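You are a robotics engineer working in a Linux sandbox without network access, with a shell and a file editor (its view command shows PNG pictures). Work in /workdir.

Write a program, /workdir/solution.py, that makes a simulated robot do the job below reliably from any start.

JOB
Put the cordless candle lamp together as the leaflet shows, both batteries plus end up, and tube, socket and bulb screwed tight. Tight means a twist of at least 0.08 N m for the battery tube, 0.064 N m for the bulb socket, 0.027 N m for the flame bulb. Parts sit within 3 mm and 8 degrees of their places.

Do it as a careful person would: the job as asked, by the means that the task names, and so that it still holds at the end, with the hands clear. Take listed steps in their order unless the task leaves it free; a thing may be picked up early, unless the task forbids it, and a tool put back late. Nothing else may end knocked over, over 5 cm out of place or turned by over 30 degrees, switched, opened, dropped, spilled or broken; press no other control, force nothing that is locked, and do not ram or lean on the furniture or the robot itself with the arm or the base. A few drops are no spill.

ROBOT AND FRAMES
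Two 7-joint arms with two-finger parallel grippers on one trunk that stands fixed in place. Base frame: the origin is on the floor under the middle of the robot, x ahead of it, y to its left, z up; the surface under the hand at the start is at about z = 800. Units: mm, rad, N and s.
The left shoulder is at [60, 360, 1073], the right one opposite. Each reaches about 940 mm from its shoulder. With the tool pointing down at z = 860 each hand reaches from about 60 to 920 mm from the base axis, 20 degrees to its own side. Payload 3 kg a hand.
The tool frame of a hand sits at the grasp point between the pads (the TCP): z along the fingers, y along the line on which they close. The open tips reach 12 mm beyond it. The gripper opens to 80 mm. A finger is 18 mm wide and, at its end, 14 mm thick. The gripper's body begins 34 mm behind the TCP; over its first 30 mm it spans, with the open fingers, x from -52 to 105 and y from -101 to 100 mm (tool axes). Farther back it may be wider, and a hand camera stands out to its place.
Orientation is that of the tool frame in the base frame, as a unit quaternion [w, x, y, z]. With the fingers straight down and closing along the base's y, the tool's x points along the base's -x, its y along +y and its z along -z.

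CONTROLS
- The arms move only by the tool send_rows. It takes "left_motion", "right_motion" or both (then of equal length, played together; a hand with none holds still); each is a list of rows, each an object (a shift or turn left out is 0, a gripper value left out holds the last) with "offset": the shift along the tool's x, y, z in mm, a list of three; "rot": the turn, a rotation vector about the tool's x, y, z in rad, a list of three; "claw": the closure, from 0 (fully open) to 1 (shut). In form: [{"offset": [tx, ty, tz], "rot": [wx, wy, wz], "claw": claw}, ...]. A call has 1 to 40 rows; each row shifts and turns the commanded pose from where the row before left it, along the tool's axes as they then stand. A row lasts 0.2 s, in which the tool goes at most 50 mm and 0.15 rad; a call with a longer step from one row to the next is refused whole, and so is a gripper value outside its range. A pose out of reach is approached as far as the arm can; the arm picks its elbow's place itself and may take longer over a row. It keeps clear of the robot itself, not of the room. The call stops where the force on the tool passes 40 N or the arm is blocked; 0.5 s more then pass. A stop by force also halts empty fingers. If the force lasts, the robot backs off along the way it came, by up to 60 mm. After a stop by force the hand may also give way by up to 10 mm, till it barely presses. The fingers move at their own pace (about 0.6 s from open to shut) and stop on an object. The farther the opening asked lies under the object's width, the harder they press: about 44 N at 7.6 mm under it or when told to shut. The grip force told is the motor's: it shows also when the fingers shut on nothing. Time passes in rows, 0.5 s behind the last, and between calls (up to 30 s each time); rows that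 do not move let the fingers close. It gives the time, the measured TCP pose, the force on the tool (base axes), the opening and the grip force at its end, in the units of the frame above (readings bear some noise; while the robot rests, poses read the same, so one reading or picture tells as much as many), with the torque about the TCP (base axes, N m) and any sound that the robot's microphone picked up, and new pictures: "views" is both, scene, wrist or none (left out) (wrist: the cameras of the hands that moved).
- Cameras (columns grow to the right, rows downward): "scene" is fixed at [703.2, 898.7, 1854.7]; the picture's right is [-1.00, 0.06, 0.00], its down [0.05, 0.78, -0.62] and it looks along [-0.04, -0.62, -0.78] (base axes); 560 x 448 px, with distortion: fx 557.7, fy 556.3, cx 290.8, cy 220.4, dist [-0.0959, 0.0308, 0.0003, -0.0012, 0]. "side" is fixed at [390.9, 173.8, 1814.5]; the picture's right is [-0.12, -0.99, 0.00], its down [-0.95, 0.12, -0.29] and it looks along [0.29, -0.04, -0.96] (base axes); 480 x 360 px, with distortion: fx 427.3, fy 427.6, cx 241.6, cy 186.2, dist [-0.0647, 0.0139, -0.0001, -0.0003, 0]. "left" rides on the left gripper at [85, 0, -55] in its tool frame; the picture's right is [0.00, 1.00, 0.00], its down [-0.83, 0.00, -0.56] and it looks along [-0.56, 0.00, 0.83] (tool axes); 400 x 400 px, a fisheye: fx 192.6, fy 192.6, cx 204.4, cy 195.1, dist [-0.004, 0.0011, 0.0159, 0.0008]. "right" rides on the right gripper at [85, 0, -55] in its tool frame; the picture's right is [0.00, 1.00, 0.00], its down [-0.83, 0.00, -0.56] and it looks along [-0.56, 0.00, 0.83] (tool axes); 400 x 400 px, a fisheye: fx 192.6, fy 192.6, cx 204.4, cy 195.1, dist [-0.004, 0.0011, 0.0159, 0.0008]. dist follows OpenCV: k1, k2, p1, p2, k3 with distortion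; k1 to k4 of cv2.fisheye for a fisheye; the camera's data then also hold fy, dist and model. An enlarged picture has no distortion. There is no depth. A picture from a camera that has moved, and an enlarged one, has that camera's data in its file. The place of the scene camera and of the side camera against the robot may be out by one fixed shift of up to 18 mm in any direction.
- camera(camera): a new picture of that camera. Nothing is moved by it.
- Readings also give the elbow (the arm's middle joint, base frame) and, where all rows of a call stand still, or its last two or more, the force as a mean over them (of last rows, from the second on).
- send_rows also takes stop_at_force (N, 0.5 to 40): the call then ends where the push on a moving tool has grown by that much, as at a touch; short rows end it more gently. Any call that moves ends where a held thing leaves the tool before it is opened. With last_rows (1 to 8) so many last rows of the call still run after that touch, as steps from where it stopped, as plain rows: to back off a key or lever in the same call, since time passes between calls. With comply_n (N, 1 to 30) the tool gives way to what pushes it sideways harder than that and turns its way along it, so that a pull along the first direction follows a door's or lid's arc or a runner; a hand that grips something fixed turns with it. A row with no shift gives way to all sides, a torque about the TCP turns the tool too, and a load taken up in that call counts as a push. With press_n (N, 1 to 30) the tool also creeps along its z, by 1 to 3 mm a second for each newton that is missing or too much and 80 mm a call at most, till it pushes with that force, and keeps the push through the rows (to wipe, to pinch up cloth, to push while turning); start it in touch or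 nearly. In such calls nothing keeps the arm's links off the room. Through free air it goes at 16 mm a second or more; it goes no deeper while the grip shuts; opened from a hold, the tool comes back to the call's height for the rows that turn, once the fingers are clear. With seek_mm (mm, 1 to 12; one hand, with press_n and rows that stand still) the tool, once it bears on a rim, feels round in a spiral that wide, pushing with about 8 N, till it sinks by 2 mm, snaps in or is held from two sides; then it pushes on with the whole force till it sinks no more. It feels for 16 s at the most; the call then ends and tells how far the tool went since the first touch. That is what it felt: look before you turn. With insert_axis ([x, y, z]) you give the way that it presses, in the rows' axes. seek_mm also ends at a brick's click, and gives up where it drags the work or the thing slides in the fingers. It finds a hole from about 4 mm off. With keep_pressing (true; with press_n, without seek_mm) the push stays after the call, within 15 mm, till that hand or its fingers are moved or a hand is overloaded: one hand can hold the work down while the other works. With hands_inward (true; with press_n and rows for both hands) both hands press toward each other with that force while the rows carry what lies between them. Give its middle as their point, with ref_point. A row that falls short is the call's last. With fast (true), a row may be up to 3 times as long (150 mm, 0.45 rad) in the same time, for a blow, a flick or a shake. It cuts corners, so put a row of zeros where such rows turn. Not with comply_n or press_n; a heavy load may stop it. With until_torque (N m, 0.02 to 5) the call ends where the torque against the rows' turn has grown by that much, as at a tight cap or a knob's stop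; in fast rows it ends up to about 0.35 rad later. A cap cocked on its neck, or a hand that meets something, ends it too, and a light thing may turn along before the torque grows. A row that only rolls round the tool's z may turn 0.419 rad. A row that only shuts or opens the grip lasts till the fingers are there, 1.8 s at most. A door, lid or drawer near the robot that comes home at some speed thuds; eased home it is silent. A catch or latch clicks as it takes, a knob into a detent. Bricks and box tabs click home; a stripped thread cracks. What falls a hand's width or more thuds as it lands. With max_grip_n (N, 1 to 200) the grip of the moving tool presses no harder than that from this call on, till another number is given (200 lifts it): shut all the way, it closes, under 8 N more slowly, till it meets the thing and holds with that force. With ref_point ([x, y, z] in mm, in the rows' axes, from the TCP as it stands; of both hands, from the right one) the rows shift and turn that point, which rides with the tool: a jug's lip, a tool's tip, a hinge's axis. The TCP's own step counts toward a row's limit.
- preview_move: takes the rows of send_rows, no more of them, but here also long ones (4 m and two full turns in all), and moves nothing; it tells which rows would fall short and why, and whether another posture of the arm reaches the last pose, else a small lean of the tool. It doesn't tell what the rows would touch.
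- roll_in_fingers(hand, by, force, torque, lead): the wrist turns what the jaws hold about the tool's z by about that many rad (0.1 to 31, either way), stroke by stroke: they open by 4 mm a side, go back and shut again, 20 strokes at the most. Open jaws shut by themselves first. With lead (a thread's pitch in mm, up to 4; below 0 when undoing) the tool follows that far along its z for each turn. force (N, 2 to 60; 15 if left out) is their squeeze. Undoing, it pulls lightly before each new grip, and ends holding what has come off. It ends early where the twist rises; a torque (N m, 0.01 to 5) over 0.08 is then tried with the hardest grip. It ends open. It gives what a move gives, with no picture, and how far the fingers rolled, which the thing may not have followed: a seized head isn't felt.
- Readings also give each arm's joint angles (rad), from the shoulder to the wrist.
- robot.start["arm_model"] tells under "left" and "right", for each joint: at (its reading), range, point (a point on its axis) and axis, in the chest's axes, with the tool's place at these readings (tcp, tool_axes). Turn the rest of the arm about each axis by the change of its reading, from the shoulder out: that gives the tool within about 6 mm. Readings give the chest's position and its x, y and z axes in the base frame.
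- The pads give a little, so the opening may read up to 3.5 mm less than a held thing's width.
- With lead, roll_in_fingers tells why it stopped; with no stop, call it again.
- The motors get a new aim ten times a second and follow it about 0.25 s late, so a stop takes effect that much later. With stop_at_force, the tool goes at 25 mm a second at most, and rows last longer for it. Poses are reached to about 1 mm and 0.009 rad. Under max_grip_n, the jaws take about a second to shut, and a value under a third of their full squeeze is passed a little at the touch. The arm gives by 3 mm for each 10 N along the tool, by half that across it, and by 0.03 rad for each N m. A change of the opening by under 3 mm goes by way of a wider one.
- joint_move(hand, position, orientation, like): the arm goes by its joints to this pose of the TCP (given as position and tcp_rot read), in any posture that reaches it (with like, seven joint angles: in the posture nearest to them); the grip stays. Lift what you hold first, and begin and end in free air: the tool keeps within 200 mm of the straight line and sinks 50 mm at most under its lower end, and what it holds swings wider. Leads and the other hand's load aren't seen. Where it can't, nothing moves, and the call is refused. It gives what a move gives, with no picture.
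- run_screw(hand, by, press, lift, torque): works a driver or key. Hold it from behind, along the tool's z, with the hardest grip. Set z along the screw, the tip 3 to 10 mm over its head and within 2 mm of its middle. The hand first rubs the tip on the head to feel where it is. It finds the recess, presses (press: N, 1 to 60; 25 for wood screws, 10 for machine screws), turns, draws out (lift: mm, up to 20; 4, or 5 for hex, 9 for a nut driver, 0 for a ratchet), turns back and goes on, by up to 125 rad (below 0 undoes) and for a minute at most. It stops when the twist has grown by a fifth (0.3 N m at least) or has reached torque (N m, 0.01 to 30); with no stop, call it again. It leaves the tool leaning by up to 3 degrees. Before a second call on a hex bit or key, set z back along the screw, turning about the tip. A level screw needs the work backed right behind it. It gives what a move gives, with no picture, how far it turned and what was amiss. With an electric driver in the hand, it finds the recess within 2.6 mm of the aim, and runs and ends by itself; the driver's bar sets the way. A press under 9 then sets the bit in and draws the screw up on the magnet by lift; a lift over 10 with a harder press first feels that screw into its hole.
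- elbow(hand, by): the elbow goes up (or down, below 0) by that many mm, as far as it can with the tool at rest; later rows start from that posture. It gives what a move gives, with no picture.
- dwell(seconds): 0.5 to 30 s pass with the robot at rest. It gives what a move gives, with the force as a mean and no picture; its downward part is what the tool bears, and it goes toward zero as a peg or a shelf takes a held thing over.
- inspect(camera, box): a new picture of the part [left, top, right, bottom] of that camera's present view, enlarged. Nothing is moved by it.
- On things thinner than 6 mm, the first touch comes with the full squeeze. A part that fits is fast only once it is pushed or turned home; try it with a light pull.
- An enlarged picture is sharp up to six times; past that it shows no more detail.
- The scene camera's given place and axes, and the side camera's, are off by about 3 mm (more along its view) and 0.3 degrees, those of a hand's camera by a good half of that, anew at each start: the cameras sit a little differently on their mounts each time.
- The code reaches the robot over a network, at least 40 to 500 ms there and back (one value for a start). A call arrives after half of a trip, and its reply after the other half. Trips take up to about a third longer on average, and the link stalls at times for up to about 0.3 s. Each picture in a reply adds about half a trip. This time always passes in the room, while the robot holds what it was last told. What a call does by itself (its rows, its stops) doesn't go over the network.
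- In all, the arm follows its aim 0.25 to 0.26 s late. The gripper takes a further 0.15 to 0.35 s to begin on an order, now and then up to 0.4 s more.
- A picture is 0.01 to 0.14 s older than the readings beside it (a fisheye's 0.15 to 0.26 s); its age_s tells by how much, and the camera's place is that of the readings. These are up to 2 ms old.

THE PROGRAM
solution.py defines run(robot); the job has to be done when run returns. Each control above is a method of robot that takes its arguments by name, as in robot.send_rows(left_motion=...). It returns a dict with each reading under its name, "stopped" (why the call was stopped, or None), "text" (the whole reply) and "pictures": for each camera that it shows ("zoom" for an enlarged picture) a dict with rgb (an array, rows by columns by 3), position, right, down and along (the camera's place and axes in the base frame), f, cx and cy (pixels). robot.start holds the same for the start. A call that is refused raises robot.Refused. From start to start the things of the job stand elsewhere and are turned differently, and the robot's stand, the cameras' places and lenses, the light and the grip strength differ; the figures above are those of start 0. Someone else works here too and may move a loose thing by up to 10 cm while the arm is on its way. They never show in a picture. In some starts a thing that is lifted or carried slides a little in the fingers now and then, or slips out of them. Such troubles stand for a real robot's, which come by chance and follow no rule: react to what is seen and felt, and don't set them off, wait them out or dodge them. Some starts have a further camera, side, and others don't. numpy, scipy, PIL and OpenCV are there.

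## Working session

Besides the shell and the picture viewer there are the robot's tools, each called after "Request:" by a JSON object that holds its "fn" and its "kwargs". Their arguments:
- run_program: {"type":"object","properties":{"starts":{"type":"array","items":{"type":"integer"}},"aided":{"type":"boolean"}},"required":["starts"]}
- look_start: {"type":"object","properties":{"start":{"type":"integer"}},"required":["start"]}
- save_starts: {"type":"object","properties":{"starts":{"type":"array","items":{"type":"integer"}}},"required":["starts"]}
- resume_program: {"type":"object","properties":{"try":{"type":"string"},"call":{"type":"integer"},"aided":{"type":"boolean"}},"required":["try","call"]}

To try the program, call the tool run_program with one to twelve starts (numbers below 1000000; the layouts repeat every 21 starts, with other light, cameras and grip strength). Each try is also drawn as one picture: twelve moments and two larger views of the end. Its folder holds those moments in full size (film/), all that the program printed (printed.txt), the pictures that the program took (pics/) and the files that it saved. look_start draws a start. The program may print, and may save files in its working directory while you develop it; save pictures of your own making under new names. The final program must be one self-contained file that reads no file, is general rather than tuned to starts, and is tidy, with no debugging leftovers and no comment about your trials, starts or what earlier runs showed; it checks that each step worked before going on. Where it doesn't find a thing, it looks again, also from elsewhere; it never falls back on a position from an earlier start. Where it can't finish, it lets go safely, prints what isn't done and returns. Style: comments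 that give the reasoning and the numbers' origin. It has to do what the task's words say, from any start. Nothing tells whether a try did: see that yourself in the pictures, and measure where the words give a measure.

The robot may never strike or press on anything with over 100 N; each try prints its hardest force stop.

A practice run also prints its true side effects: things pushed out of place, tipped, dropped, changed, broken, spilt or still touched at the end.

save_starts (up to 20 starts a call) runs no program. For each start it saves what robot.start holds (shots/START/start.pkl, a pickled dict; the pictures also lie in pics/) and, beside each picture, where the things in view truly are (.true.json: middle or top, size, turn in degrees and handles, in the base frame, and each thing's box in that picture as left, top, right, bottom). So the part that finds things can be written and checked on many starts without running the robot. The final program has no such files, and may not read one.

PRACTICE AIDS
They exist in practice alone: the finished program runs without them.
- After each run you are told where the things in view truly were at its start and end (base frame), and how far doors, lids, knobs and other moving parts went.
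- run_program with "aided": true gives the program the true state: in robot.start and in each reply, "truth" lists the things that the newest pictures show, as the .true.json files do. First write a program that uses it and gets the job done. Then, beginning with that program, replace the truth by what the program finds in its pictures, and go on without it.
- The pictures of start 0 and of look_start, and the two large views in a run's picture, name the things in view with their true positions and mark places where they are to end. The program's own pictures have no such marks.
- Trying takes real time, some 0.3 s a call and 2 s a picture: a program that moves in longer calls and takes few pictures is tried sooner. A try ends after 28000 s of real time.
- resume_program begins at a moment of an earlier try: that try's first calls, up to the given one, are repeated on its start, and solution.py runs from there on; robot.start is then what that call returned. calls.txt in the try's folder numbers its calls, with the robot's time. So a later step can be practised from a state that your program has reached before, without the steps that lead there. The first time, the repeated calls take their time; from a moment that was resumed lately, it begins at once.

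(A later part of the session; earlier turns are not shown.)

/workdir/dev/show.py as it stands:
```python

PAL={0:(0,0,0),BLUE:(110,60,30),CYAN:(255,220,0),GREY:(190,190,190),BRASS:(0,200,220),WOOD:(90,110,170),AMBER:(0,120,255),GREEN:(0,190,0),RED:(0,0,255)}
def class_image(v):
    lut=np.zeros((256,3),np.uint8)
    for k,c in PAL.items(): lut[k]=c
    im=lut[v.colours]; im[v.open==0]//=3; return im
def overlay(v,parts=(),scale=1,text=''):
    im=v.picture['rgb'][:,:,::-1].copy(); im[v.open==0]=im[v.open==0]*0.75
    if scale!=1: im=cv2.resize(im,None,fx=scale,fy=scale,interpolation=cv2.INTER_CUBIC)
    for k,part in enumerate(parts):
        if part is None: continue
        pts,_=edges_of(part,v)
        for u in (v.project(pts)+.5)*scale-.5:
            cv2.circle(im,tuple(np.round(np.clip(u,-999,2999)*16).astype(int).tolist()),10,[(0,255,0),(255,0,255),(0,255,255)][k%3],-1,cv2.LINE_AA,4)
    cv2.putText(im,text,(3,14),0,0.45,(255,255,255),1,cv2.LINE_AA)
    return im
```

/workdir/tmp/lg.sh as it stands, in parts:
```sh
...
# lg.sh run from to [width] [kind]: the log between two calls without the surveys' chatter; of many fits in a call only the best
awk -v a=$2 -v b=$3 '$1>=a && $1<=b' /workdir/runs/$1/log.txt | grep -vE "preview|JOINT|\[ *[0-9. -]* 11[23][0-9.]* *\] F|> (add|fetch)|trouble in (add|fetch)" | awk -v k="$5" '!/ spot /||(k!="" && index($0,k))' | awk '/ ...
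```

```bash
cd /workdir; cat src/4_plan.py
```

```text
# ---------------------------------------------------------------------------------------------
# Choosing grips and places
# ---------------------------------------------------------------------------------------------
# Costs are counted in degrees of the tool's lean. A part gripped from straight above lies in the
# pads' grooves, where its place is known best; a lean brings parts beyond that into reach, and
# lets a lying part be turned upright.

TILTS = np.radians([0, -10, 10, -20, 20, 25, -30, 30, -40, 40, -45, -50, 50, -60])
SKEWS = np.radians([0, 30, 55, 90])     # the shutting fingers turn a lying part, or take it by its ends
STEEP = (-1.27, 0.92)       # tilts from which the camera still sees well how a part stands
STEEPEST = (-1.4, 1.0)      # allows for a part that swings in the fingers
RING_TILTS = (-0.9, 0.55)   # beyond these, the wide ring hides the lamp or is seen edge on
PLAY = 20.0                 # the fingers open this much wider than the part
GAP = 15.0                  # kept over a part or the lamp while looking at it
SECOND_GRIP = 25.0          # cost of letting go of a part on the lamp and gripping it anew to screw it
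DETOUR = 120.0              # cost of setting a part down elsewhere first
FOOT_MOVE = 30.0
HOPELESS = 900.0


@dataclass(frozen=True)
class Choice:
    """A pose for an arm. For a grip also the fingers' opening, the part, and how that is to be set
    down, if not on the lamp."""
    cost: float = np.inf
    arm: Arm = None
    pose: np.ndarray = None
    opening: float = None
    part: Part = None
    target: Part = None

    def dearer(self, cost):
        return replace(self, cost=self.cost + cost)


def cheapest(choices):
    return min(choices, key=lambda choice: choice.cost, default=Choice())


def opening_for(part, skew=0.0):
    """Askew, the part also passes along the fingers' 18 mm."""
    return min((part.kind.width + 18 * np.sin(skew)) / np.cos(skew) + PLAY, FULL_OPEN)


def grip_poses(part, yaws, tilt, height=None):
    """The pads' middle goes to the part's grip height, or as near as the fingers' corners allow:
    they keep 1.2 mm over what it rests on, or over the foot's dome."""
    poses = poses_for(part.at(height or part.kind.grip), PAD * UP, yaws, tilt)
    floor = TABLE + (17.5 if part.kind is FOOT else part.level) + 1.2
    poses[..., 2] = np.maximum(poses[..., 2], floor + 12 * np.cos(tilt) + 9.5 * np.abs(np.sin(tilt)))
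    return poses


def grips_on(part, reach, tilt, skew):
    """A standing part can be gripped at any yaw, a lying one at several places along it. Askew, the
    pads' edges must not pass its ends. Those of a short part may also be taken off the pads' middle."""
    if part.on_end:
        return grip_poses(part, reach.yaws(part.base), tilt)
    kind, yaws = part.kind, reach.yaws_along(part, skew)
    if skew < SKEWS[-1]:
        margin = 6 + (9 + kind.width / 2) * np.tan(skew)
        heights = np.linspace(kind.grip, kind.grip - kind.leeway, 1 + 2 * int(np.ceil(kind.leeway / 45)))
        poses = [grip_poses(part, yaws, tilt, height) for height in heights if margin < height < kind.height - margin]
    else:
        poses = [grip_poses(part.shifted(aside * np.cross(UP, part.axis)), yaws, tilt, kind.height / 2)
                 for aside in (0, -6, 6) if kind.height + PLAY < FULL_OPEN]
    return np.reshape(poses, (-1, 6))


def in_fingers(part, pose):
    """The part in the tool frame once the fingers have shut. They bring it to their middle plane,
    and a slim part that is about along them into their grooves."""
    held = part.seen_from(pose[:3], rotation_of(pose))
    if held.axis[2] < -0.9995:
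        return Part(part.kind, held.base * (part.kind.width > 30, 0, 1), -UP)
    if by_ends(held):
        axis = held.axis.round()
        return Part(part.kind, held.middle * (1, 0, 1) - part.kind.height / 2 * axis, axis)
    height, axis = (PAD * UP - held.base) @ held.axis, unit(held.axis * (1, 0, 1))
    return Part(part.kind, held.at(height) * (1, 0, 1) - height * axis, axis)


def hover_over(part, poses):
    """The same poses with the finger tips a gap over the part's top."""
    return raised(poses, part.skin[:, 2].max() + GAP + 12 - poses[..., 2])


def placing_poses(target, held, yaws):
    return poses_for(target.base, held.base, yaws, tilt_of(held, target))


def mount_poses(lamp, held, height, yaws):
    return poses_for(lamp.at(height), held.base, yaws, tilt_of(held))


def lookout_poses(lamp, held, step, yaws):
    """Over the lamp but a little beyond it, so that the held part does not hide its top."""
    camera_side = np.sign(np.cross(held.axis, CAMERA_PLACE - held.base)[1])
    beyond = -camera_side * (held.kind.widest + 12) * heading(yaws)
    return shifted(mount_poses(lamp, held, step.meets + GAP, yaws), beyond)


def in_groove(held):
    return held.axis[2] < -0.9999


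def at_brink(held):
    """Whether a part has sagged to the edge of the 18 mm pads, where a push would knock it out."""
    return np.linalg.norm(np.cross(PAD * UP - held.base, held.axis)) > 9


@dataclass
class Scene:
    """What is known to stand where, and what the arms can do about it."""
    arms: list
    room: Room
    lamp: Part
    loose: list

    @property
    def parts(self):
        return [self.lamp, *self.loose]

    def having(self, old, new):
        """The scene with a part moved. None for the old one adds a part, for the new one removes it."""
        if old is self.lamp or (new and new.kind is self.lamp.kind):
            return replace(self, lamp=new or old)
        return replace(self, loose=[part for part in (*self.loose, new) if part and part is not old])

    def points(self, *but):
        return np.vstack([self.room.points, *(part.skin for part in self.parts if part not in but)])

    def passable(self, arm, poses):
        """Whether an arm can follow these poses 8 mm clear of everything, or as clear as their ends are."""
        points = self.points(self.lamp if arm.held and arm.held.kind is FOOT else None)
        room = arm.reach.clearance(poses, FULL_OPEN, points, self.room, arm.held)
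        return arm.reach.allows(poses, spare=0).all() and room.min() > np.clip(room[[0, -1]].min() - 2, 0, 8)

    def costs(self, arm, poses, before, opening, but=None):
        """How tight each of these poses is, when it is to be reached from one before it. Places are known
        to about 2 mm, so with under 3 mm of room a detour comes cheaper."""
        costs = np.full(len(poses), np.inf)
        usable = arm.reach.allows(poses) & arm.reach.allows(before) if len(poses) else []
        if np.any(usable):
            points, both = self.points(but), (poses[usable], before[usable])
            room = np.min([arm.reach.clearance(one, opening, points, self.room) for one in both], 0)
            spare = np.min([arm.reach.spare(one) for one in both], 0)
            tightness = 0.25 * np.maximum(20 - room, 0) ** 2 + 60 * np.maximum(4 - room, 0) + np.maximum(20 - spare, 0)
            costs[usable] = np.where(room > 0.5, tightness + np.abs(arm.reach.wind(both[0]) - np.mean(WIND)), np.inf)
        for pose in arm.shunned:
            costs += DETOUR * (np.abs(poses - pose) < (20, 20, 20, 0.15, 0.15, 0.6)).all(1)
        return costs

    def easiest(self, arm, poses, before, opening, but=None):
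        costs = self.costs(arm, poses, before, opening, but)
        return cheapest(Choice(cost, arm, pose) for cost, pose in zip(costs, poses))

    def gripping(self, part, then, limit=np.inf):
        """The best grip on a part, counting then(arm, held), the choice that would follow it."""
        best = Choice()
        for skew, tilt, arm in itertools.product(SKEWS[:1 if part.on_end else None], TILTS, self.arms):
            # With a positive tilt the camera is under the hand and sees the table too flatly.
            effort = np.degrees(abs(tilt) * (1.5 if tilt > 0 else 1.0) + 2 * skew)
            if effort >= min(best.cost, limit):
                continue
            poses, opening = grips_on(part, arm.reach, tilt, skew), opening_for(part, skew)
            costs = self.costs(arm, poses, hover_over(part, poses), opening, part) + effort
            for index in np.argsort(costs)[:1 if part.on_end else None]:
                if costs[index] < min(best.cost, limit):
                    after = then(arm, in_fingers(part, poses[index]))
                    grip = Choice(costs[index], arm, poses[index], opening, part, after.target)
                    best = cheapest([best, grip.dearer(after.cost)])
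        return best

    def mounting(self, arm, held, step):
        """The pose with which a held part is let go of or screwed, lowest on the lamp."""
        lowest, tilt = self.lowest(held, step), tilt_of(held)
        least, most = RING_TILTS if held.kind is RING else STEEPEST
        if not least < tilt < most or lowest > step.enters or by_ends(held) or at_brink(held):
            return Choice()
        yaws = arm.reach.yaws(self.lamp.base)
        poses = mount_poses(self.lamp, held, lowest, yaws)
        choice = self.easiest(arm, poses, lookout_poses(self.lamp, held, step, yaws), opening_for(held), self.lamp)
        second_grip = step.tight > 0 and not (in_groove(held) and self.serves(arm))
        return choice.dearer(SECOND_GRIP * second_grip + 2 * DETOUR * (not STEEP[0] < tilt < STEEP[1]))

    def lowest(self, held, step):
        """How far down a part can be taken before the hand comes within 2 mm of the lamp."""
        heights = np.arange(step.meets, step.seat - 1, -1.0)
        poses = raised(mount_poses(self.lamp, held, 0.0, 0.0), heights)
        blocked = hand_gaps(poses, held.kind.width, self.lamp.skin) < 2
        return heights[max(blocked.argmax() - 1, 0)] if blocked.any() else step.seat

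    def serves(self, arm, margin=0.0):
        """Whether the hand can turn all the way round over the lamp, from the tube's grip up."""
        poses = poses_for(self.lamp.at(135.0), np.zeros(3), arm.reach.yaws(self.lamp.base, 0.4), 0.0)
        return (arm.reach.allows(raised(poses, 80.0), spare=5 + margin).all()
                and arm.reach.clearance(poses, 50, self.room.points, self.room).min() > 5 + margin)

    @property
    def workable(self):
        """With a margin, since the foot creeps by up to a centimetre while parts are screwed on."""
        return any(self.serves(arm, 12.0) for arm in self.arms)

    def vantage(self, arm, lamp, beside, yaw):
        """An upright pose over the lamp, about at this yaw, with the lamp so far toward the camera."""
        yaws = arm.reach.yaws(lamp.base)
        poses = hover_over(lamp, poses_for(lamp.base, beside * heading(0.0), yaws, 0.0))
        free = arm.reach.allows(poses) & (arm.reach.clearance(poses, 50, self.points(), self.room) > 8)
        return poses[np.argmin(np.abs(yaws - yaw) + 100 * ~free)]

    def setting_down(self, arm, held, target, but=None):
        if not STEEPEST[0] < tilt_of(held, target) < STEEPEST[1]:
            return Choice()
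        skew = SKEWS[-1] * by_ends(held)
        yaws = arm.reach.yaws(target.base) if target.upright else arm.reach.yaws_along(target, skew)
        poses = placing_poses(target, held, yaws)
        poses = poses[rotation_of(poses) @ held.axis @ target.axis > 0.9]
        return replace(self.easiest(arm, poses, hover_over(target, poses), opening_for(held, skew), but), target=target)

    def free_places(self, size, near, but=None):
        """Places on the bare table for a thing of this radius, 45 mm apart and the best first: up to
        80 mm from the other parts and from the front edge counts, and so does being near a point."""
        room = self.room
        places = grid(np.arange(room.front, room.back, 15), np.arange(room.right, room.left, 15), [TABLE])
        places = places[room.holds(places, size + 12)]
        gaps = [np.linalg.norm((places[:, None] - part.skin)[..., :2], axis=-1).min(1)
                for part in self.parts if part is not but]
        gaps = np.min([*gaps, places[:, 0] - room.front], 0) - size
        order = np.argsort(np.linalg.norm(places - near, axis=1) / 8 - np.minimum(gaps, 80))
        places = places[order][gaps[order] > 12]
        while len(places):
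            yield places[0]
            places = places[np.linalg.norm(places - places[0], axis=1) > 44]

    def targets(self, arm, part, toppled):
        """Ways to set a part down on its way to the lamp, where the hand gets at it from above. A toppled
        one may also be laid with its upper end toward the shoulder or sideways, as a hand leans at ease.
        So near the table a hand swings through 70 degrees only: a part on its head tips over the last 20.
        The ring is turned over by way of its rim, on which it stays only if it is let go of within 5."""
        kind = part.kind
        dip = np.radians((5 if part.on_end else -70) if kind is RING else 20 * (part.axis[2] < -0.2))
        places = self.free_places(max(kind.widest, toppled * kind.height / 2), (part.middle + self.lamp.base) / 2, part)
        in_reach = (place for place in places if arm.reach.spare(np.pad(place + 120 * UP, (0, 3))) > 25)
        for place in itertools.islice(in_reach, 10):
            yield standing(kind, *place[:2])
            for way in (np.pi, 1.8, -1.8) if toppled else ():
                yield lying(kind, *place[:2], arm.reach.bearing(place) + way, dip)

    def moving(self, part, targets, rest, limit=np.inf):
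        """The best grip with which to set a part down at one of an arm's targets, counting rest(target),
        the cost of what would follow. The first few targets that a grip allows are enough."""
        def then(arm, held):
            options = (self.setting_down(arm, held, target, part) for target in targets[arm])
            options = (option.dearer(rest(option.target)) for option in options if option.cost < limit)
            return cheapest(itertools.islice((option for option in options if option.cost < limit), 4))

        return self.gripping(part, then, limit)

    def bringing(self, part, step, detours=0, limit=np.inf):
        """The first grip of the best way to bring a part to the lamp. On each detour, the part itself
        or one of its neighbours is set down elsewhere."""
        best = self.gripping(part, lambda arm, held: self.mounting(arm, held, step), limit)
        nearest = sorted(self.loose, key=lambda other: np.linalg.norm(other.middle - part.middle))
        for mover in nearest[:4] if detours else ():
            @cache
            def rest(target):
                target = target and at_rest(target)
                scene = self.having(mover, target)
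                return scene.bringing(target if mover is part else part, step, detours - 1, left).cost

            left = min(limit, best.cost) - DETOUR
            if left > 0 and (mover is part or rest(None) < left):
                targets = {arm: list(self.targets(arm, mover, not mover.upright)) for arm in self.arms}
                best = cheapest([best, self.moving(mover, targets, rest, left).dearer(DETOUR)])
        return best

    def fetching(self, step, detours=0):
        """The same for a step, with as few detours as will do; of two batteries, that which is easier."""
        best = Choice()
        for count in range(detours + 1):
            for part in self.loose if best.cost > (2 * count - 1) * DETOUR else ():
                if part.kind is step.kind:
                    best = cheapest([best, self.bringing(part, step, count, min(best.cost, HOPELESS))])
        return best

    def access(self, step):
        """The cost of just getting hold of the step's part. Detours can clear its neighbours away, but
        not the lamp."""
        return cheapest(replace(self, loose=[part]).gripping(part, lambda arm, held: Choice(0.0))
                        for part in self.loose if part.kind is step.kind).cost

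    def shifting_lamp(self, step):
        """An arm and a straight way on which it can take the lamp off the step's part, if that pays.
        The foot keeps 8 mm from all things on that way, or moves away from them."""
        offsets = (self.points(self.lamp) - self.lamp.base) * (1, 1, 0)
        least_gaps = np.minimum(np.linalg.norm(offsets, axis=1) - 1, FOOT.widest + 8)
        options = [Choice(self.access(step) - DETOUR)]
        for length, angle in grid([50, 100], np.arange(12) * np.pi / 6) if options[0].cost > 0 else ():
            way = heading(angle)
            gaps = np.linalg.norm(offsets - np.outer(np.clip(offsets @ way, 0, length), way), axis=1)
            scene = replace(self, lamp=self.lamp.shifted(length * way))
            if (gaps > least_gaps).all() and self.room.holds(scene.lamp.base, FOOT.widest) and scene.workable:
                options += [Choice(scene.access(step) + length / 5, arm, target=scene.lamp)
                            for arm in self.arms if self.serves(arm) and scene.serves(arm)]
        return cheapest(options)

    def cost_of_job(self, limit):
        """The cost of all steps with the foot where it is, counted only up to a limit."""
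        scene, total = self, max(self.room.front + 90 - self.lamp.base[0], 0) / 3
        for count, step in enumerate(STEPS[1:], 1):
            scene = replace(scene, lamp=replace(self.lamp, kind=built(count)))
            grip = scene.fetching(step)
            part = grip.part or next((part for part in scene.loose if part.kind is step.kind), None)
            if part is not None:
                total += grip.cost if grip.cost < DETOUR else min(grip.cost, DETOUR + scene.access(step), HOPELESS)
            scene = scene.having(part, None)
            if total > limit:
                break
        return total

    def moving_foot(self):
        """The grip with which to take the foot to a better place to build on, if that pays."""
        least = self.cost_of_job(np.inf) if self.workable else np.inf
        places = self.free_places(FOOT.widest, np.mean([part.base for part in self.parts], 0), self.lamp)
        scenes = (replace(self, lamp=Part(FOOT, place, UP)) for place in places)
        best = None
        for scene in itertools.islice((scene for scene in scenes if scene.workable), 14):
            move = self.moving(self.lamp, dict.fromkeys(self.arms, [scene.lamp]), lambda target: FOOT_MOVE, least)
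            cost = move.cost + (scene.cost_of_job(least - move.cost) if move.cost < least else 0.0)
            if cost < least:
                least, best = cost, move
        return best
```

```bash
cd /workdir; cat src/5_job.py
```

```text
# ---------------------------------------------------------------------------------------------
# The job
# ---------------------------------------------------------------------------------------------

# From these places, 60 mm over the leaflet's top edge, the hand cameras see all that the arms
# reach; the two boxes are the halves of the wide picture that look past the fingers.
LOOKOUTS = {"right": ((730, -330), (710, -90)), "left": ((710, 110), (700, 350))}
LOOKOUT_HEIGHT = 1130.0
LOOKOUT_BOXES = ([55, 45, 235, 225], [175, 45, 355, 225])
PARKED_JOINTS = [-0.3, -0.5, 0.0, 2.4, 0.0, 1.2, -0.3]     # of either arm, parked with its elbow up
GRIP = 30.0
TOUCH = 4.0             # eight times the noise of the force readings
SEATED = 2.5            # the task allows 3 mm; a part's height is seen to half a mm
ATTEMPTS = 12


class Job:
    def __init__(self, robot):
        self.robot = robot
        self.arms = [Arm(robot, side) for side in LOOKOUTS]
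        self.scene = None
        self.done = 1           # steps of the leaflet; the first is the foot itself
        self.attempt = 0        # at the present step
        self.offers = 0         # how often the part that was last picked up has been brought to the lamp

    @property
    def holder(self):
        return next((arm for arm in self.arms if arm.held), None)

    def on_lamp(self, step):
        """Whether the step's part has been left on the lamp: it went there and is nowhere else."""
        needed = sum(later.kind is step.kind for later in STEPS[self.done:])
        return self.offers and not self.holder and sum(part.kind is step.kind for part in self.scene.loose) < needed

    # Getting about

    def above(self, arm, pose, extra=0.0):
        """The pose raised till the hand is 20 mm over the tallest part, wherever that may stand."""
        tallest = max(built(min(self.done + 1, len(STEPS))).height + 5, TUBE.height)
        return raised(pose, max(TABLE + tallest + 20 + extra + lowest_point(pose, arm.held) - pose[2], 0))

    def park(self, arm):
        """Out of the other arm's way and short of the sideboard. There is room to bring the elbow
        back up, which wanders off from move to move till the shoulder meets its stop."""
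        goal = np.array([450, -480 * arm.reach.sign, LOOKOUT_HEIGHT, 0, 0, 0])
        if np.linalg.norm((arm.pose - goal)[:3]) > 10:
            self.cross(arm, goal)
        if arm.drift > 0.3:
            arm.take_posture(PARKED_JOINTS)

    def travel(self, arm, goal, **options):
        for other in self.arms:
            if other is not arm or arm.drift > 0.7:
                self.park(other)
        return self.cross(arm, goal, **options)

    def cross(self, arm, goal, **options):
        """Up, across and down. Where the straight way across is barred, try it higher, and by way
        of an upright hand nearer the robot."""
        for extra, inward in itertools.product((0, 50, 100, 170), (None, 0, 120)):
            corners = [self.above(arm, pose, extra) for pose in (arm.aim, goal)]
            if inward is not None:
                corners.insert(1, shifted(np.mean(corners, 0) * (1, 1, 1, 0, 0, 1), -inward * heading(0.0)))
            legs = [arm.reach.pulled_in(line(*ends)) for ends in itertools.pairwise([arm.aim, *corners, goal])]
            across = np.vstack([legs[0][-1], *legs[1:-1]])
            if self.scene is None or self.scene.passable(arm, across):
                poses = np.vstack(legs)
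                if arm.can_follow(poses):
                    return arm.go(poses, **options)
        raise Trouble(f"the {arm.side} arm has no free way to {goal[:3].round()}")

    # Looking

    def survey(self):
        """Find the furniture and all parts that are still to be used. One that is overlooked could be
        run into, so look up to twice more, from other places; so do later attempts."""
        first = 3 * max(self.attempt - 1, 0)
        for count in range(first, first + 3):
            self.look_round((50 * heading(2.4 * count) - 30 * heading(0.0)) * (count > 0))
            if len(self.scene.loose) + bool(self.offers) >= len(STEPS) - self.done:
                return

    def look_round(self, shift):
        views = []
        for arm in self.arms:
            for x, y in LOOKOUTS[arm.side]:
                goal = shifted(np.array([x, y, LOOKOUT_HEIGHT, 0, -0.06, 0]), shift)
                reply = self.travel(arm, arm.reach.pulled_in(goal, 10), opening=FULL_OPEN, views="wrist")
                if arm.balance is None:
                    arm.calibrate(reply["pictures"][arm.side])
                views += [arm.zoom(box) for box in LOOKOUT_BOXES]
        room = Room(views) if self.scene is None else self.scene.room
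        for view in views:
            room.hide_leaflet(view)
        # The part in hand before may be on the lamp by now.
        counts = range(self.done, self.done + 1 + bool(self.offers))
        score, lamp = best_backed(spot([standing(built(count), 0, 0)], views, room, []) for count in counts)
        if score < SPOTTED:
            raise Trouble("the foot is not to be seen")
        found = [lamp]
        # Large parts first: their brass and grey would otherwise pass for small ones.
        for kind in sorted((step.kind for step in STEPS[self.done:]), key=lambda kind: -kind.height * kind.widest):
            found += filter(None, [find(kind, views, room, found)])
        self.scene = Scene(self.arms, room, replace(lamp, kind=built(self.done)), found[1:])

    def refresh(self, arm, picture):
        """Check the parts near the hand, and look for any that someone has moved. Tells if one was."""
        before, gone, view = self.scene, [], arm.view(picture)
        before.room.hide_leaflet(view)
        view.hide([arm.holding()] if arm.held else [])
        for part in sorted(before.parts, key=lambda part: np.linalg.norm(part.base - view.eye)):
            score, shown = likeness(part, view)
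            if shown > 0.5 and score < SPOTTED and np.linalg.norm((part.base - arm.pose[:3])[:2]) < 200:
                gone.append(part)
            else:
                view.hide([part])
        for part in gone:
            score, found = spot([part], [view], before.room, [other for other in before.parts if other not in gone])
            if score > SPOTTED and np.linalg.norm(found.base - part.base) > 5:
                self.scene = self.scene.having(part, found)
        return self.scene is not before

    def pinpoint(self, arm, part, view=None, above=-np.inf):
        """A part's exact place on the table, from its edges above some z in an enlarged picture. Unless the
        socket plainly stands (its edges then reach 0.5, else 0.35), all of its ways to rest are tried."""
        view = view or arm.look_at(part.skin)
        others = [other for other in self.scene.parts if apart(other, part)]

        def fitted(guess):
            swing = None if guess.on_end else (UP, guess.kind.height / 2, 0.3)
            return fit(view, guess, np.eye(3)[:2], 8, swing, others, above)

        ring = part.kind is RING        # ragged with leaves, and of the same outline either way up
        found, strength = fitted(stood_up(part) if ring and part.on_end else part)
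        if part.kind is SOCKET and not (part.upright and strength > 0.45):
            found, strength = max(map(fitted, socket_rests(part)), key=lambda pair: pair[1])
        if strength < (0.2 if ring else 0.3) or likeness(found, view)[0] < 0.1:
            raise Trouble(f"the {part.kind.name} is not where it was")
        return by_berries(found, [view]) if ring else found

    def measure_held(self, arm, view):
        """See how the part lies in the fingers now, and tell whether it could be made out. It may have
        slid along itself a little or far, swung as well, or even sagged sideways. A freer model fits
        stray edges better too, so it has to explain more of them by some factor."""
        tool = view.tool_position, view.tool_rotation
        part, closing = arm.held.carried(*tool), view.tool_rotation[:, 1]
        along, aside = part.axis, np.cross(closing, part.axis)
        swing = (closing, (PAD * UP - arm.held.base) @ arm.held.axis, 0.25)
        fits = ((1.0, fit(view, part, [along], 8)), (1.3, fit(view, part, [along], 16)),
                (1.25, fit(view, part, [along], 8, swing)), (1.6, fit(view, part, [along, aside], 8, swing)))
        part, strength = fits[np.argmax([explained(view, found) / factor for factor, (found, _) in fits])][1]
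        if strength > 0.22:
            arm.held = part.seen_from(*tool)
        return strength > 0.22

    def examine(self, step, arm, beside=0.0):
        """Look at the lamp from above, with an arm that can work there; each attempt does so from
        another side. Returns that arm, the picture, and the whole lamp as it should now be."""
        arm = next((other for other in (arm, *self.arms) if other and self.scene.serves(other)), arm or self.arms[0])
        lamp = replace(self.scene.lamp, kind=built(self.done + 1))
        pose = self.scene.vantage(arm, lamp, beside, arm.aim[5] + 0.9 * arm.reach.sign * (self.attempt % 4))
        if np.linalg.norm((pose - arm.aim)[:2]) < 5 and np.linalg.norm(arm.aim[3:5]) < 0.05:
            arm.move(raised(arm.aim, pose[2] - arm.aim[2]))
            arm.move(pose)
        else:
            self.travel(arm, pose, opening=opening_for(step))
        view = arm.look_at(lamp.skin)
        lamp = self.pinpoint(arm, lamp, view)
        self.scene.lamp = replace(lamp, kind=built(self.done))
        return arm, view, lamp

    def height_on_lamp(self, step, view):
        """The step's part as it sits on the lamp. It cannot be lower than its seat."""
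        part = standing(step.kind, *self.scene.lamp.base[:2], step.seat + 6)
        part, strength = fit(view, part, [UP], 7, others=[self.scene.lamp])
        if strength < 0.3:
            raise Trouble(f"the {step.kind.name} is not to be seen on the lamp")
        return part

    # Handling

    def take(self, arm, part, pose):
        """Go down to a part whose place is known exactly, and grip it."""
        ready = raised(hover_over(part, pose), 4 - GAP)
        arm.move(ready)
        if arm.feel(pose, 5 if part.on_end else 2, TOUCH) and arm.pose[2] > pose[2] + 2.5:
            arm.move(ready)
            raise Trouble(f"the fingers met something on the way down to the {part.kind.name}")
        self.close_on(arm, part)

    def close_on(self, arm, part):
        before = arm.opening
        arm.shut(GRIP)
        held, opening = in_fingers(part, arm.pose), arm.opening
        if not -4 < opening - (part.kind.height if by_ends(held) else part.kind.width) < 2:
            arm.open(before)
            raise Trouble(f"the fingers shut to {opening:.0f} mm on the {part.kind.name}")
        arm.held = held

    def pick_up(self, choice):
        """Pick a part up as chosen, unless the view from over it shows things otherwise than they seemed."""
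        arm, part = choice.arm, choice.part
        hover = hover_over(part, choice.pose)
        arm.shunned.append(choice.pose)         # till it has worked
        reply = self.travel(arm, arm.reach.pulled_in(self.above(arm, hover)), opening=choice.opening, views="wrist")
        if not self.refresh(arm, reply["pictures"][arm.side]):
            arm.move(hover)
            found = self.pinpoint(arm, part)
            if found.axis @ part.axis > 0.85:
                local = part.seen_from(choice.pose[:3], rotation_of(choice.pose)).base
                yaw = choice.pose[5] + np.cross(part.axis, found.axis)[2]
                tilt = choice.pose[3:5] @ -heading(yaw + np.pi / 2)[:2]
                self.take(arm, found, poses_for(found.base, local, yaw, tilt))
                found, self.offers = None, 0
            self.scene = self.scene.having(part, found)
        arm.shunned.pop()

    def set_down(self, arm, target):
        """Put the held part on the table, and see how it is there."""
        choice = self.scene.setting_down(arm, arm.held, target, self.scene.lamp if target.kind is FOOT else None)
        if choice.cost == np.inf:
            return self.put_aside(arm)
        self.travel(arm, raised(choice.pose, 30.0))
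        seen = target.upright and self.measure_held(arm, arm.look_at(arm.holding().skin))
        pose = placing_poses(target, arm.held, choice.pose[5])
        arm.move(raised(pose, 5.0 if seen else 15.0))
        if not arm.feel(raised(pose, -8.0), 1.0, TOUCH):
            raise Trouble(f"the {target.kind.name} did not meet the table")
        arm.open(arm.opening + PLAY)
        arm.move(hover_over(target, arm.aim))
        self.scene = self.scene.having(None, self.pinpoint(arm, at_rest(target)))

    def put_aside(self, arm):
        part = self.scene.lamp if arm.held.kind is FOOT else arm.holding()
        best = cheapest(self.scene.setting_down(arm, arm.held, target, part).dearer(DETOUR * (not target.upright))
                        for target in self.scene.targets(arm, part, part.kind is not FOOT and not in_groove(arm.held)))
        if best.cost == np.inf:
            raise Trouble(f"there is no place to set the {part.kind.name} down")
        self.set_down(arm, best.target)

    def place_foot(self):
        """Move the foot, if that lets the arms get at the lamp and the parts better."""
        while not self.holder and (choice := self.scene.moving_foot()):
            self.pick_up(choice)
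        if self.holder:
            self.set_down(self.holder, choice.target)

    def shift_lamp(self, arm, target):
        """Carry the lamp just clear of the table, by the uppermost part that is fast on it. The tube is
        taken 15 mm higher than usual, which keeps the finger tips 3 mm over the sleeve."""
        lamp = self.scene.lamp
        step = next((step for step in reversed(STEPS[:self.done]) if step.tight), STEPS[0])
        yaw = arm.reach.yaws(lamp.base).mean()
        self.travel(arm, self.scene.vantage(arm, lamp, 0.0, yaw), opening=opening_for(step))
        self.scene.lamp = self.pinpoint(arm, lamp)
        handle = standing(step.kind, *self.scene.lamp.base[:2], step.seat)
        self.take(arm, handle, raised(grip_poses(handle, arm.aim[5], 0.0), 15.0 * (step.kind is TUBE)))
        try:
            arm.follow(line(arm.aim, raised(arm.aim, 6.0)))
            arm.feel(shifted(arm.aim, target.base - self.scene.lamp.base), 4, TOUCH)
            arm.feel(raised(arm.aim, -10.0), 1.0, TOUCH)
        finally:
            arm.open(opening_for(step))
        lamp = standing(lamp.kind, *arm.pose[:2])
        arm.move(hover_over(lamp, arm.aim))
        self.scene.lamp = self.pinpoint(arm, lamp)

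    def fetch(self, step):
        """Pick up the step's part in a way in which it can go onto the lamp."""
        for _ in range(6):
            if not any(part.kind is step.kind for part in self.scene.loose):
                raise Trouble(f"no {step.kind.name} is to be seen")
            if (shift := self.scene.shifting_lamp(step)).arm:
                self.shift_lamp(shift.arm, shift.target)
            choice = self.scene.fetching(step, detours=2)
            if choice.cost == np.inf:
                break
            self.pick_up(choice)
            if self.holder and choice.target is None:
                return
            if self.holder:
                self.set_down(self.holder, choice.target)
        raise Trouble(f"there is no way to bring the {step.kind.name} to the lamp")

    def aim_at_lamp(self, arm, step):
        """Bring the held part over the lamp and see both in one picture. Returns the hand's yaw."""
        for _ in range(4):
            choice = self.scene.mounting(arm, arm.held, step)
            if choice.cost == np.inf:
                raise Trouble(f"the {step.kind.name} cannot be set on the lamp as it is held")
            lamp, tilt, yaw = self.scene.lamp, tilt_of(arm.held), choice.pose[5]
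            self.travel(arm, lookout_poses(lamp, arm.held, step, yaw))
            # The lamp's top tells its place best, unless the camera is about level with it.
            top = TABLE + (lamp.kind.height - 45) * (tilt < 0.55)
            view = arm.look_at(np.vstack([arm.holding().skin, lamp.skin[lamp.skin[:, 2] > top]]))
            if not self.measure_held(arm, view):
                raise Trouble(f"the {step.kind.name} is not to be made out in the fingers")
            if abs(tilt_of(arm.held) - tilt) < 0.07 and self.scene.mounting(arm, arm.held, step).cost < np.inf:
                view.hide([arm.holding()])
                try:
                    self.scene.lamp = self.pinpoint(arm, lamp, view, top)
                    return yaw
                except Trouble:
                    if not self.refresh(arm, self.robot.camera(camera=arm.side)["pictures"][arm.side]):
                        raise
        raise Trouble(f"the {step.kind.name} keeps moving in the fingers")

    def insert(self, arm, step):
        """Lower the held part onto the lamp till it bears, or as far as the hand can go."""
        self.offers += 1
        yaw = self.aim_at_lamp(arm, step)
        lamp, held = self.scene.lamp, arm.held

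        def at(height):
            return mount_poses(lamp, held, height, yaw)

        def height():
            return arm.holding().base[2] - TABLE

        arm.move(at(step.meets + 8))
        arm.move(at(step.meets + 3))
        lowest = self.scene.lowest(held, step)
        bears = arm.feel(at(step.enters - 2), 1.5, TOUCH)
        if bears and height() > step.enters:
            arm.seek(-held.axis)
            if height() > step.enters and not arm.caught():
                arm.move(raised(arm.pose, GAP))
                raise Trouble(f"the {step.kind.name} does not go on")
        if height() > lowest + 1 and not (bears and step.tight):        # a thread stops it early
            arm.feel(raised(arm.aim, lowest - (lowest == step.seat) * 3 - height()), 4, TOUCH)
        self.scene.lamp = standing(lamp.kind, *arm.holding().base[:2])
        if not (step.tight and in_groove(held) and self.scene.serves(arm)):
            part = arm.holding()
            arm.open(opening_for(part))
            arm.move(arm.reach.pulled_in(hover_over(part, arm.aim)))

    def take_on_lamp(self, step, arm):
        """Grip the step's part from straight above where it sits on the lamp."""
        arm, view, _ = self.examine(step, arm)
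        part = self.height_on_lamp(step, view)
        pose = grip_poses(part, arm.reach.yaws(part.base).max(), 0.0)
        if hand_gaps(pose[None], part.kind.width, self.scene.lamp.skin) < 1:
            raise Trouble(f"the fingers do not reach the {step.kind.name} on the lamp")
        arm.move(hover_over(part, pose), opening=opening_for(part))
        self.take(arm, part, pose)
        return arm

    def screw(self, arm, step):
        """Screw the part that is held on the lamp tight, stroke by stroke, and let go of it."""
        scene, kind = self.scene, step.kind
        yaws = arm.reach.yaws(scene.lamp.base)
        # The press holds the foot on the table against the twist: 0.02 N m for each N. The twist
        # exceeds what is asked by three times the noise of its readings.
        press, twist = 120 * step.tight + 3, step.tight + 0.07
        for stroke in range(8):     # the threads have three turns, which take five strokes
            if stroke:
                arm.roll(yaws.max())
                arm.move(grip_poses(part, yaws.max(), 0.0))
                self.close_on(arm, part)
            try:
                # A quick stroke also feels the foot's inertia, so a slow one has the last word.
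                tight = (arm.roll(yaws.min(), press=press, torque=twist)
                         and arm.roll(max(arm.aim[5] - 0.8, yaws.min() - 0.2), 0.08, press, twist))
                if np.linalg.norm((arm.pose[:3] - scene.lamp.base)[:2]) > 2:
                    scene.lamp = standing(scene.lamp.kind, *arm.pose[:2])
                part = standing(kind, *scene.lamp.base[:2], max(arm.holding().base[2] - TABLE, step.seat))
            finally:
                arm.open(opening_for(step))
            if tight:
                return
        raise Trouble(f"the {kind.name} does not get tight")

    def confirm(self, step, arm):
        """See that the step's part sits at its height. A battery shows from straight over the tube."""
        arm, view, lamp = self.examine(step, arm, CAMERA_PLACE[0] * (step.kind is BATTERY))
        if step.kind is BATTERY:
            view = arm.look_at(lamp.circle(lamp.kind.height, 10), 3)
            seated = cap_strength(view, standing(BATTERY, *lamp.base[:2], step.seat + 1)) > 0.4
        else:
            seated = (likeness(lamp, view)[0] > 0.5
                      and self.height_on_lamp(step, view).base[2] < TABLE + step.seat + SEATED)
        if not seated:
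            raise Trouble(f"the {step.kind.name} does not sit as it should")
        self.scene.lamp = lamp

    def add(self, step):
        """One step of the leaflet, from wherever an earlier attempt at it has left things."""
        if self.done == 1 and not self.holder and not self.offers and not any(map(self.scene.serves, self.arms)):
            self.place_foot()
        if self.on_lamp(step) and not step.tight and self.attempt % 3 == 0:
            self.take_on_lamp(step, None)       # two looks have found it amiss: set it on anew
        elif not self.holder and not self.on_lamp(step):
            self.fetch(step)
        arm = self.holder
        if arm:
            self.insert(arm, step)
        if step.tight:
            arm = self.holder or self.take_on_lamp(step, arm)
            self.screw(arm, step)
        self.confirm(step, arm)
        self.done, self.offers = self.done + 1, 0

    def persist(self, action, *arguments):
        """Try an action till it works. After a mishap a part in hand is offered to the lamp once
        more; otherwise it is put aside, and everything is looked at anew."""
        for self.attempt in range(ATTEMPTS):
            try:
                if self.holder and self.offers != 1:
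                    self.put_aside(self.holder)
                if not self.holder and (self.attempt or self.scene is None):
                    self.survey()
                return action(*arguments)
            except (Trouble, self.robot.Refused) as trouble:
                print(f"Step {self.done + 1}, attempt {self.attempt + 1}: {trouble}.")
        raise Trouble("too many attempts")

    def withdraw(self):
        """Let go of what is still held, on the table, and take the hands away."""
        for arm in sorted(self.arms, key=lambda arm: -arm.pose[0]):
            for attempt in range(4):
                with suppress(Trouble, self.robot.Refused):
                    if arm.held and attempt < 2:
                        self.put_aside(arm)
                    elif arm.held:      # no free place is in reach: lower it till it bears
                        arm.feel(raised(arm.aim, TABLE - arm.aim[2]), 4, TOUCH)
                        arm.open(arm.opening + PLAY)
                    self.park(arm)
                    break


def run(robot):
    job = Job(robot)
    with suppress(Trouble):
        job.persist(job.place_foot)
        for step in STEPS[1:]:
            job.persist(job.add, step)
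    job.withdraw()
    missing = ", ".join(step.kind.name for step in STEPS[job.done:])
    print(f"Not done: {missing}." if missing else "The lamp is together.")
```

```bash
cd /workdir; ls runs | sed 's/_start.*//' | uniq -c | tail -30 | tr '\n' ' '; echo; grep -l "left the fingers" runs/*/printed.txt | sed 's/runs.//; s/.printed.txt//' | tr '\n' ' '; echo; cat tmp/lib.py | head -80; cat tmp/s1.py; cat mkdrop.sh
```

```text
      2 019      12 020       1 021       1 022       1 023       4 024       4 025       4 026       4 027       4 028      10 029      10 030      10 031      10 032      12 033       6 034       8 035       6 036       8 037       1 039       4 040       6 041       5 042       3 043      10 044      12 045       6 046       6 047      12 048      10 049 
019_start7 020_start67 020_start74 020_start75 020_start81 022_start66 029_start86 029_start87 031_start110 031_start111 034_start130 034_start132 034_start133 034_start134 034_start135 034_start141 035_start126 035_start131 035_start133 035_start136 035_start137 035_start138 035_start140 035_start141 036_start126 036_start130 036_start132 036_start135 036_start137 036_start138 037_start151 037_start152 037_start153 037_start154 037_start155 037_start156 037_start157 037_start158 041_start155 042_start155 043_start152 043_start156 044_start168 045_start201 045_start204 045_start205 045_start209 045_start210 045_start211 047_start220 047_start221 048_start228 048_start234 049_start236 049_start237 049_start238 049_start239 049_start240 049_start241 049_start242 049_start243 049_start244 049_start245 
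import glob,pickle,time,sys,os
exec(''.join(open(f).read() for f in sorted(glob.glob('/workdir/src/[0-9]*.py'))+['/workdir/dev/show.py']))
np.set_printoptions(precision=1,suppress=True,linewidth=200)
sys.path.insert(0,'/workdir/tmp'); from tile import tile
def rundir(p): return sorted(glob.glob('/workdir/runs/'+p))[-1]
def unflat(t): return t and Part(built(t[0]) if isinstance(t[0], int) else {s.kind.name: s.kind for s in STEPS}[t[0]], t[1], t[2])
def load_view(d,n):
    D=pickle.load(open(f'{d}/v{n:03d}.pkl','rb')); v=View.__new__(View); v.__dict__.update(D['view'])
    v.rgb=v.picture['rgb'].astype(np.float32); v.slopes={}; v.colours=v.classify(v.balance); v.truth=D['truth']; return v
def load_fit(d,n):
    F=pickle.load(open(f'{d}/f{n:03d}.pkl','rb')); v=load_view(d,F['view'])
    v.open=np.unpackbits(F['open']).reshape(v.open.shape)
    return v,unflat(F['part']),unflat(F['found']),[[unflat(p) if isinstance(p,tuple) else p for p in x] if isinstance(x,list) else x for x in F['args']]
TRUE_NAME = {'foot': 'weighted lamp foot', 'lamp': 'weighted lamp foot'}
def true_of(v,part):
    T=[t for t in v.truth or [] if t['name']==TRUE_NAME.get(part.kind.name,part.kind.name)]
    mid=part.at(20.0) if part.kind.name=='lamp' else part.middle
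    return min(T,key=lambda t:np.linalg.norm(mid-t['centre']),default=None),mid
def crop(v,im,pts,scale,size=400,margin=8):
    u=(v.project(pts)+.5)*scale; c=(u.min(0)+u.max(0))/2; h=np.ptp(u,axis=0).max()/2+margin*scale
    M=np.array([[size/2/h,0,-(c[0]-h)*size/2/h],[0,size/2/h,-(c[1]-h)*size/2/h]])
    return cv2.warpAffine(im,M,(size,size),flags=cv2.INTER_CUBIC)
class FR: start=pickle.load(open('/workdir/shots/3/start.pkl','rb'))
def load_state(d,call):
    S=pickle.load(open(f'{d}/state_{call}.pkl','rb')); job=Job(FR); job.done=S['done']
    room=Room.__new__(Room); room.__dict__.update(S['room']); room.boxes=[b if len(b)==4 else (*b,20. if b[1].min()<45 and b[1].max()>90 else 100.) for b in room.boxes]
    for arm,a in zip(job.arms,S['arms']):
        a=dict(a); arm.reach.shoulder=a.pop('shoulder'); a['held']=unflat(a['held']); arm.__dict__.update(a); arm.can_follow=lambda p:True
    job.scene=Scene(job.arms,room,unflat(S['lamp']),[unflat(p) for p in S['loose']]); return job
exec(open('/workdir/tmp/lib.py').read())
d=rundir(sys.argv[1]); ims=[]
for n in sys.argv[3:]:
    v,p,f,a=load_fit(d,abs(int(n)))
    im=overlay(v,[f] if int(n)>0 else [],3); im=np.clip(255*(im/255.)**0.7,0,255).astype(np.uint8)
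    ims.append(crop(v,im,f.skin,3))
tile(ims,'/workdir/tmp/a.png',int(sys.argv[2]))
#!/bin/sh
cd /workdir
{ cat src/[0-9]*.py dev/show.py dev/debug.py; echo "STEPS_TO_DROP = $1; SEED = ${2:-0}"; cat dev/drop.py; } > solution.py
python -m py_compile solution.py; rm -rf __pycache__
```

```bash
cd /workdir/tmp; OMP_NUM_THREADS=1 python s1.py 049_start240 2 64 67
```

```text
(no output)
```

View /workdir/tmp/a.png

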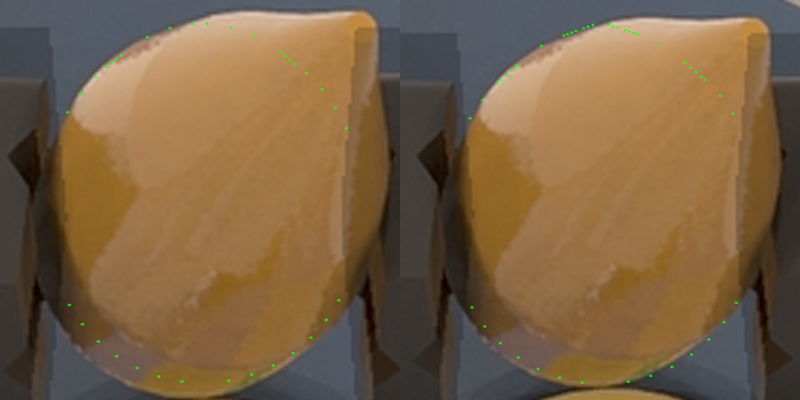

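```bash
cd /workdir; cat dev/drop.py; for r in 029_start86 029_start87 031_start110 031_start111 044_start168 045_start201 045_start204 045_start205 045_start209 045_start210 045_start211 047_start220 047_start221 048_start228 048_start234; do echo "== $r: $(grep -E 'left the fingers' runs/$r/printed.txt | cut -c1-80 | tr '\n' '|') $(tail -1 runs/$r/printed.txt | cut -c1-60)"; [ -f runs/$r/log.txt ] && grep -B1 -m3 "! trouble.*left the fingers" runs/$r/log.txt | grep -v "^--" | grep -v trouble | sed -E "s/ j (-?[0-9.]+ ){7}sw/ sw/; s/  +/ /g" | cut -c1-130; done
```

```text
# ---- practice only: let go of a part in mid-carry, as a slip would ----
_send = Arm.send; _insert = Job.insert; D = dict(armed=False, done=set(), rng=None)
def insert(self, arm, step):
    if D['rng'] is None: D['rng'] = np.random.default_rng(int(1e3 * abs(self.robot.start['pictures']['left']['rgb'].mean())) + SEED)
    if not D['done']: D['steps'] = D.get('steps') or set(D['rng'].choice(STEPS_TO_DROP, 1).tolist())
    D['armed'] = self.done in D['steps'] and self.done not in D['done']; D['done'].add(self.done)
    return _insert(self, arm, step)
def send(self, rows, **options):
    if D['armed'] and self.held is not None and len(rows) > 12:
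        D['armed'] = False; k = int(D['rng'].integers(6, len(rows) - 2)); rows = [dict(r) for r in rows[:k + 3]]
        rows[k]['claw'] = 1 - min(self.opening + 12, 80) / 80
        log('SABOTAGE drop', self.held.kind.name, k, len(rows))
        self.robot.send_rows(**{f'{self.side}_motion': rows})
        return _send(self, [{'claw': 1.0}])
    return _send(self, rows, **options)
Arm.send, Job.insert = send, insert
== 029_start86: Step 3, attempt 1: the battery left the fingers.| Step 4, attempt 7: there is no way to bring the battery to t
 71 144 . r n=30 [ 757.3 -59.4 1021.1] F [ 0. 1.8 -0.1] Tz 0.01 w 0.0 sw -0.09 ['heard: thud', 'stopped in row 19 (right hand): th
== 029_start87: Step 4, attempt 1: the battery left the fingers.| Step 4, attempt 1: the battery left the fingers.
127 292 . r n=35 [ 954.8 -197.4 1009.9] F [-0.3 -0.1 0.2] Tz -0.02 w 0.0 sw -0.53 ['stopped in row 8 (right hand): the held thing 
== 031_start110: Step 2, attempt 1: the battery tube left the fingers.| robot time 476 s, calls 255, real 506 s
 32 64 . r n=27 [ 578.2 97.1 1071.8] F [-0.2 -0.2 0.2] Tz -0.02 w 0.5 sw -0.14 ['stopped in row 8 (right hand): the held thing lef
== 031_start111: Step 7, attempt 1: the bulb socket left the fingers.| robot time 530 s, calls 272, real 646 s
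166 319 . l n=26 [601.5 274.8 967.8] F [-1. 0.4 1.4] Tz -0.02 w 0.0 sw 0.02 ['stopped in row 7 (left hand): the held thing left th
== 044_start168: Step 2, attempt 1: the battery tube left the fingers.| The lamp is together.
== 045_start201: Step 2, attempt 2: the foot left the fingers.|Step 5, attempt 1: the candle sleeve left the fingers.| robot time 759 s, calls 348, real 1110 s
 56 139 . r n=30 [ 779.5 -160.8 1004.5] F [ 0.1 -0.4 0.5] Tz -0.02 w 0.1 sw -0.18 ['stopped in row 9 (right hand): the held thing 
180 386 . r n=25 [ 658. -173.2 1044.9] F [-0.7 -0.6 0.5] Tz -0.01 w 0.1 sw -0.06 ['stopped in row 7 (right hand): the held thing l
== 045_start204: Step 7, attempt 1: the bulb socket left the fingers.| robot time 529 s, calls 261, real 744 s
149 281 . r n=22 [665.5 26.3 995.9] F [0.1 0.1 0.4] Tz -0.02 w 0.0 sw -0.08 ['stopped in row 9 (right hand): the held thing left t
== 045_start205: Step 4, attempt 1: the battery left the fingers.|Step 4, attempt 2: the battery left the fingers.| robot time 893 s, calls 366, real 1490 s
107 217 . r n=32 [ 656.6 95. 1021.6] F [-0.3 1.9 0.3] Tz 0.04 w 0.0 sw -0.22 ['heard: thud', 'stopped in row 25 (right hand): the 
159 345 . r n=2 {'press_n': 6, 'seek_mm': 3} [615.6 133.4 969.5] F [-0.3 0.7 0.4] Tz -0.01 w 0.5 sw 0.11 ['the right tool went sin
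== 045_start209: Step 3, attempt 1: the battery left the fingers.| robot time 595 s, calls 251, real 769 s
 70 176 . r n=20 [ 706.7 -47.7 1014.7] F [ 0.7 -0.3 0.1] Tz 0.04 w 0.1 sw -0.10 ['stopped in row 8 (right hand): the held thing le
== 045_start210: Step 5, attempt 1: the candle sleeve left the fingers.| robot time 554 s, calls 260, real 763 s
117 247 . l n=21 [ 653.8 -123.8 1039. ] F [-0.1 0.3 0.2] Tz 0.00 w 0.0 sw 0.27 ['stopped in row 7 (left hand): the held thing left
== 045_start211: Step 2, attempt 1: the foot left the fingers.| robot time 670 s, calls 281, real 960 s
 32 84 . r n=40 [ 851.1 -234.9 1004.2] F [ 0.1 0.3 -0.5] Tz -0.01 w 0.2 sw 0.07 ['stopped in row 9 (right hand): the held thing le
== 047_start220: Step 5, attempt 2: the candle sleeve left the fingers.| robot time 689 s, calls 306, real 824 s
144 320 . r n=28 [707.6 -46.9 985.2] F [ 0.4 0. -0.1] Tz 0.05 w 0.0 sw -0.19 ['stopped in row 8 (right hand): the held thing left 
== 047_start221: Step 2, attempt 1: the battery tube left the fingers.| robot time 638 s, calls 300, real 863 s
 31 74 . r n=31 [ 865.1 -43.7 1076.1] F [-0.4 -0.2 -0.1] Tz 0.01 w 0.0 sw -0.05 ['stopped in row 8 (right hand): the held thing le
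== 048_start228: Step 2, attempt 1: the foot left the fingers.| robot time 598 s, calls 265, real 1114 s
 31 80 . r n=28 [ 617.9 -105.2 998.8] F [0.6 0.4 0.8] Tz -0.02 w 0.0 sw -0.04 ['stopped in row 8 (right hand): the held thing left
== 048_start234: Step 6, attempt 1: the holly ring left the fingers.| robot time 694 s, calls 293, real 1021 s
169 409 . l n=22 [ 669.5 -126.6 982.1] F [ 0.6 0.8 -0.5] Tz 0.00 w 0.0 sw 0.49 ['stopped in row 8 (left hand): the held thing left
```

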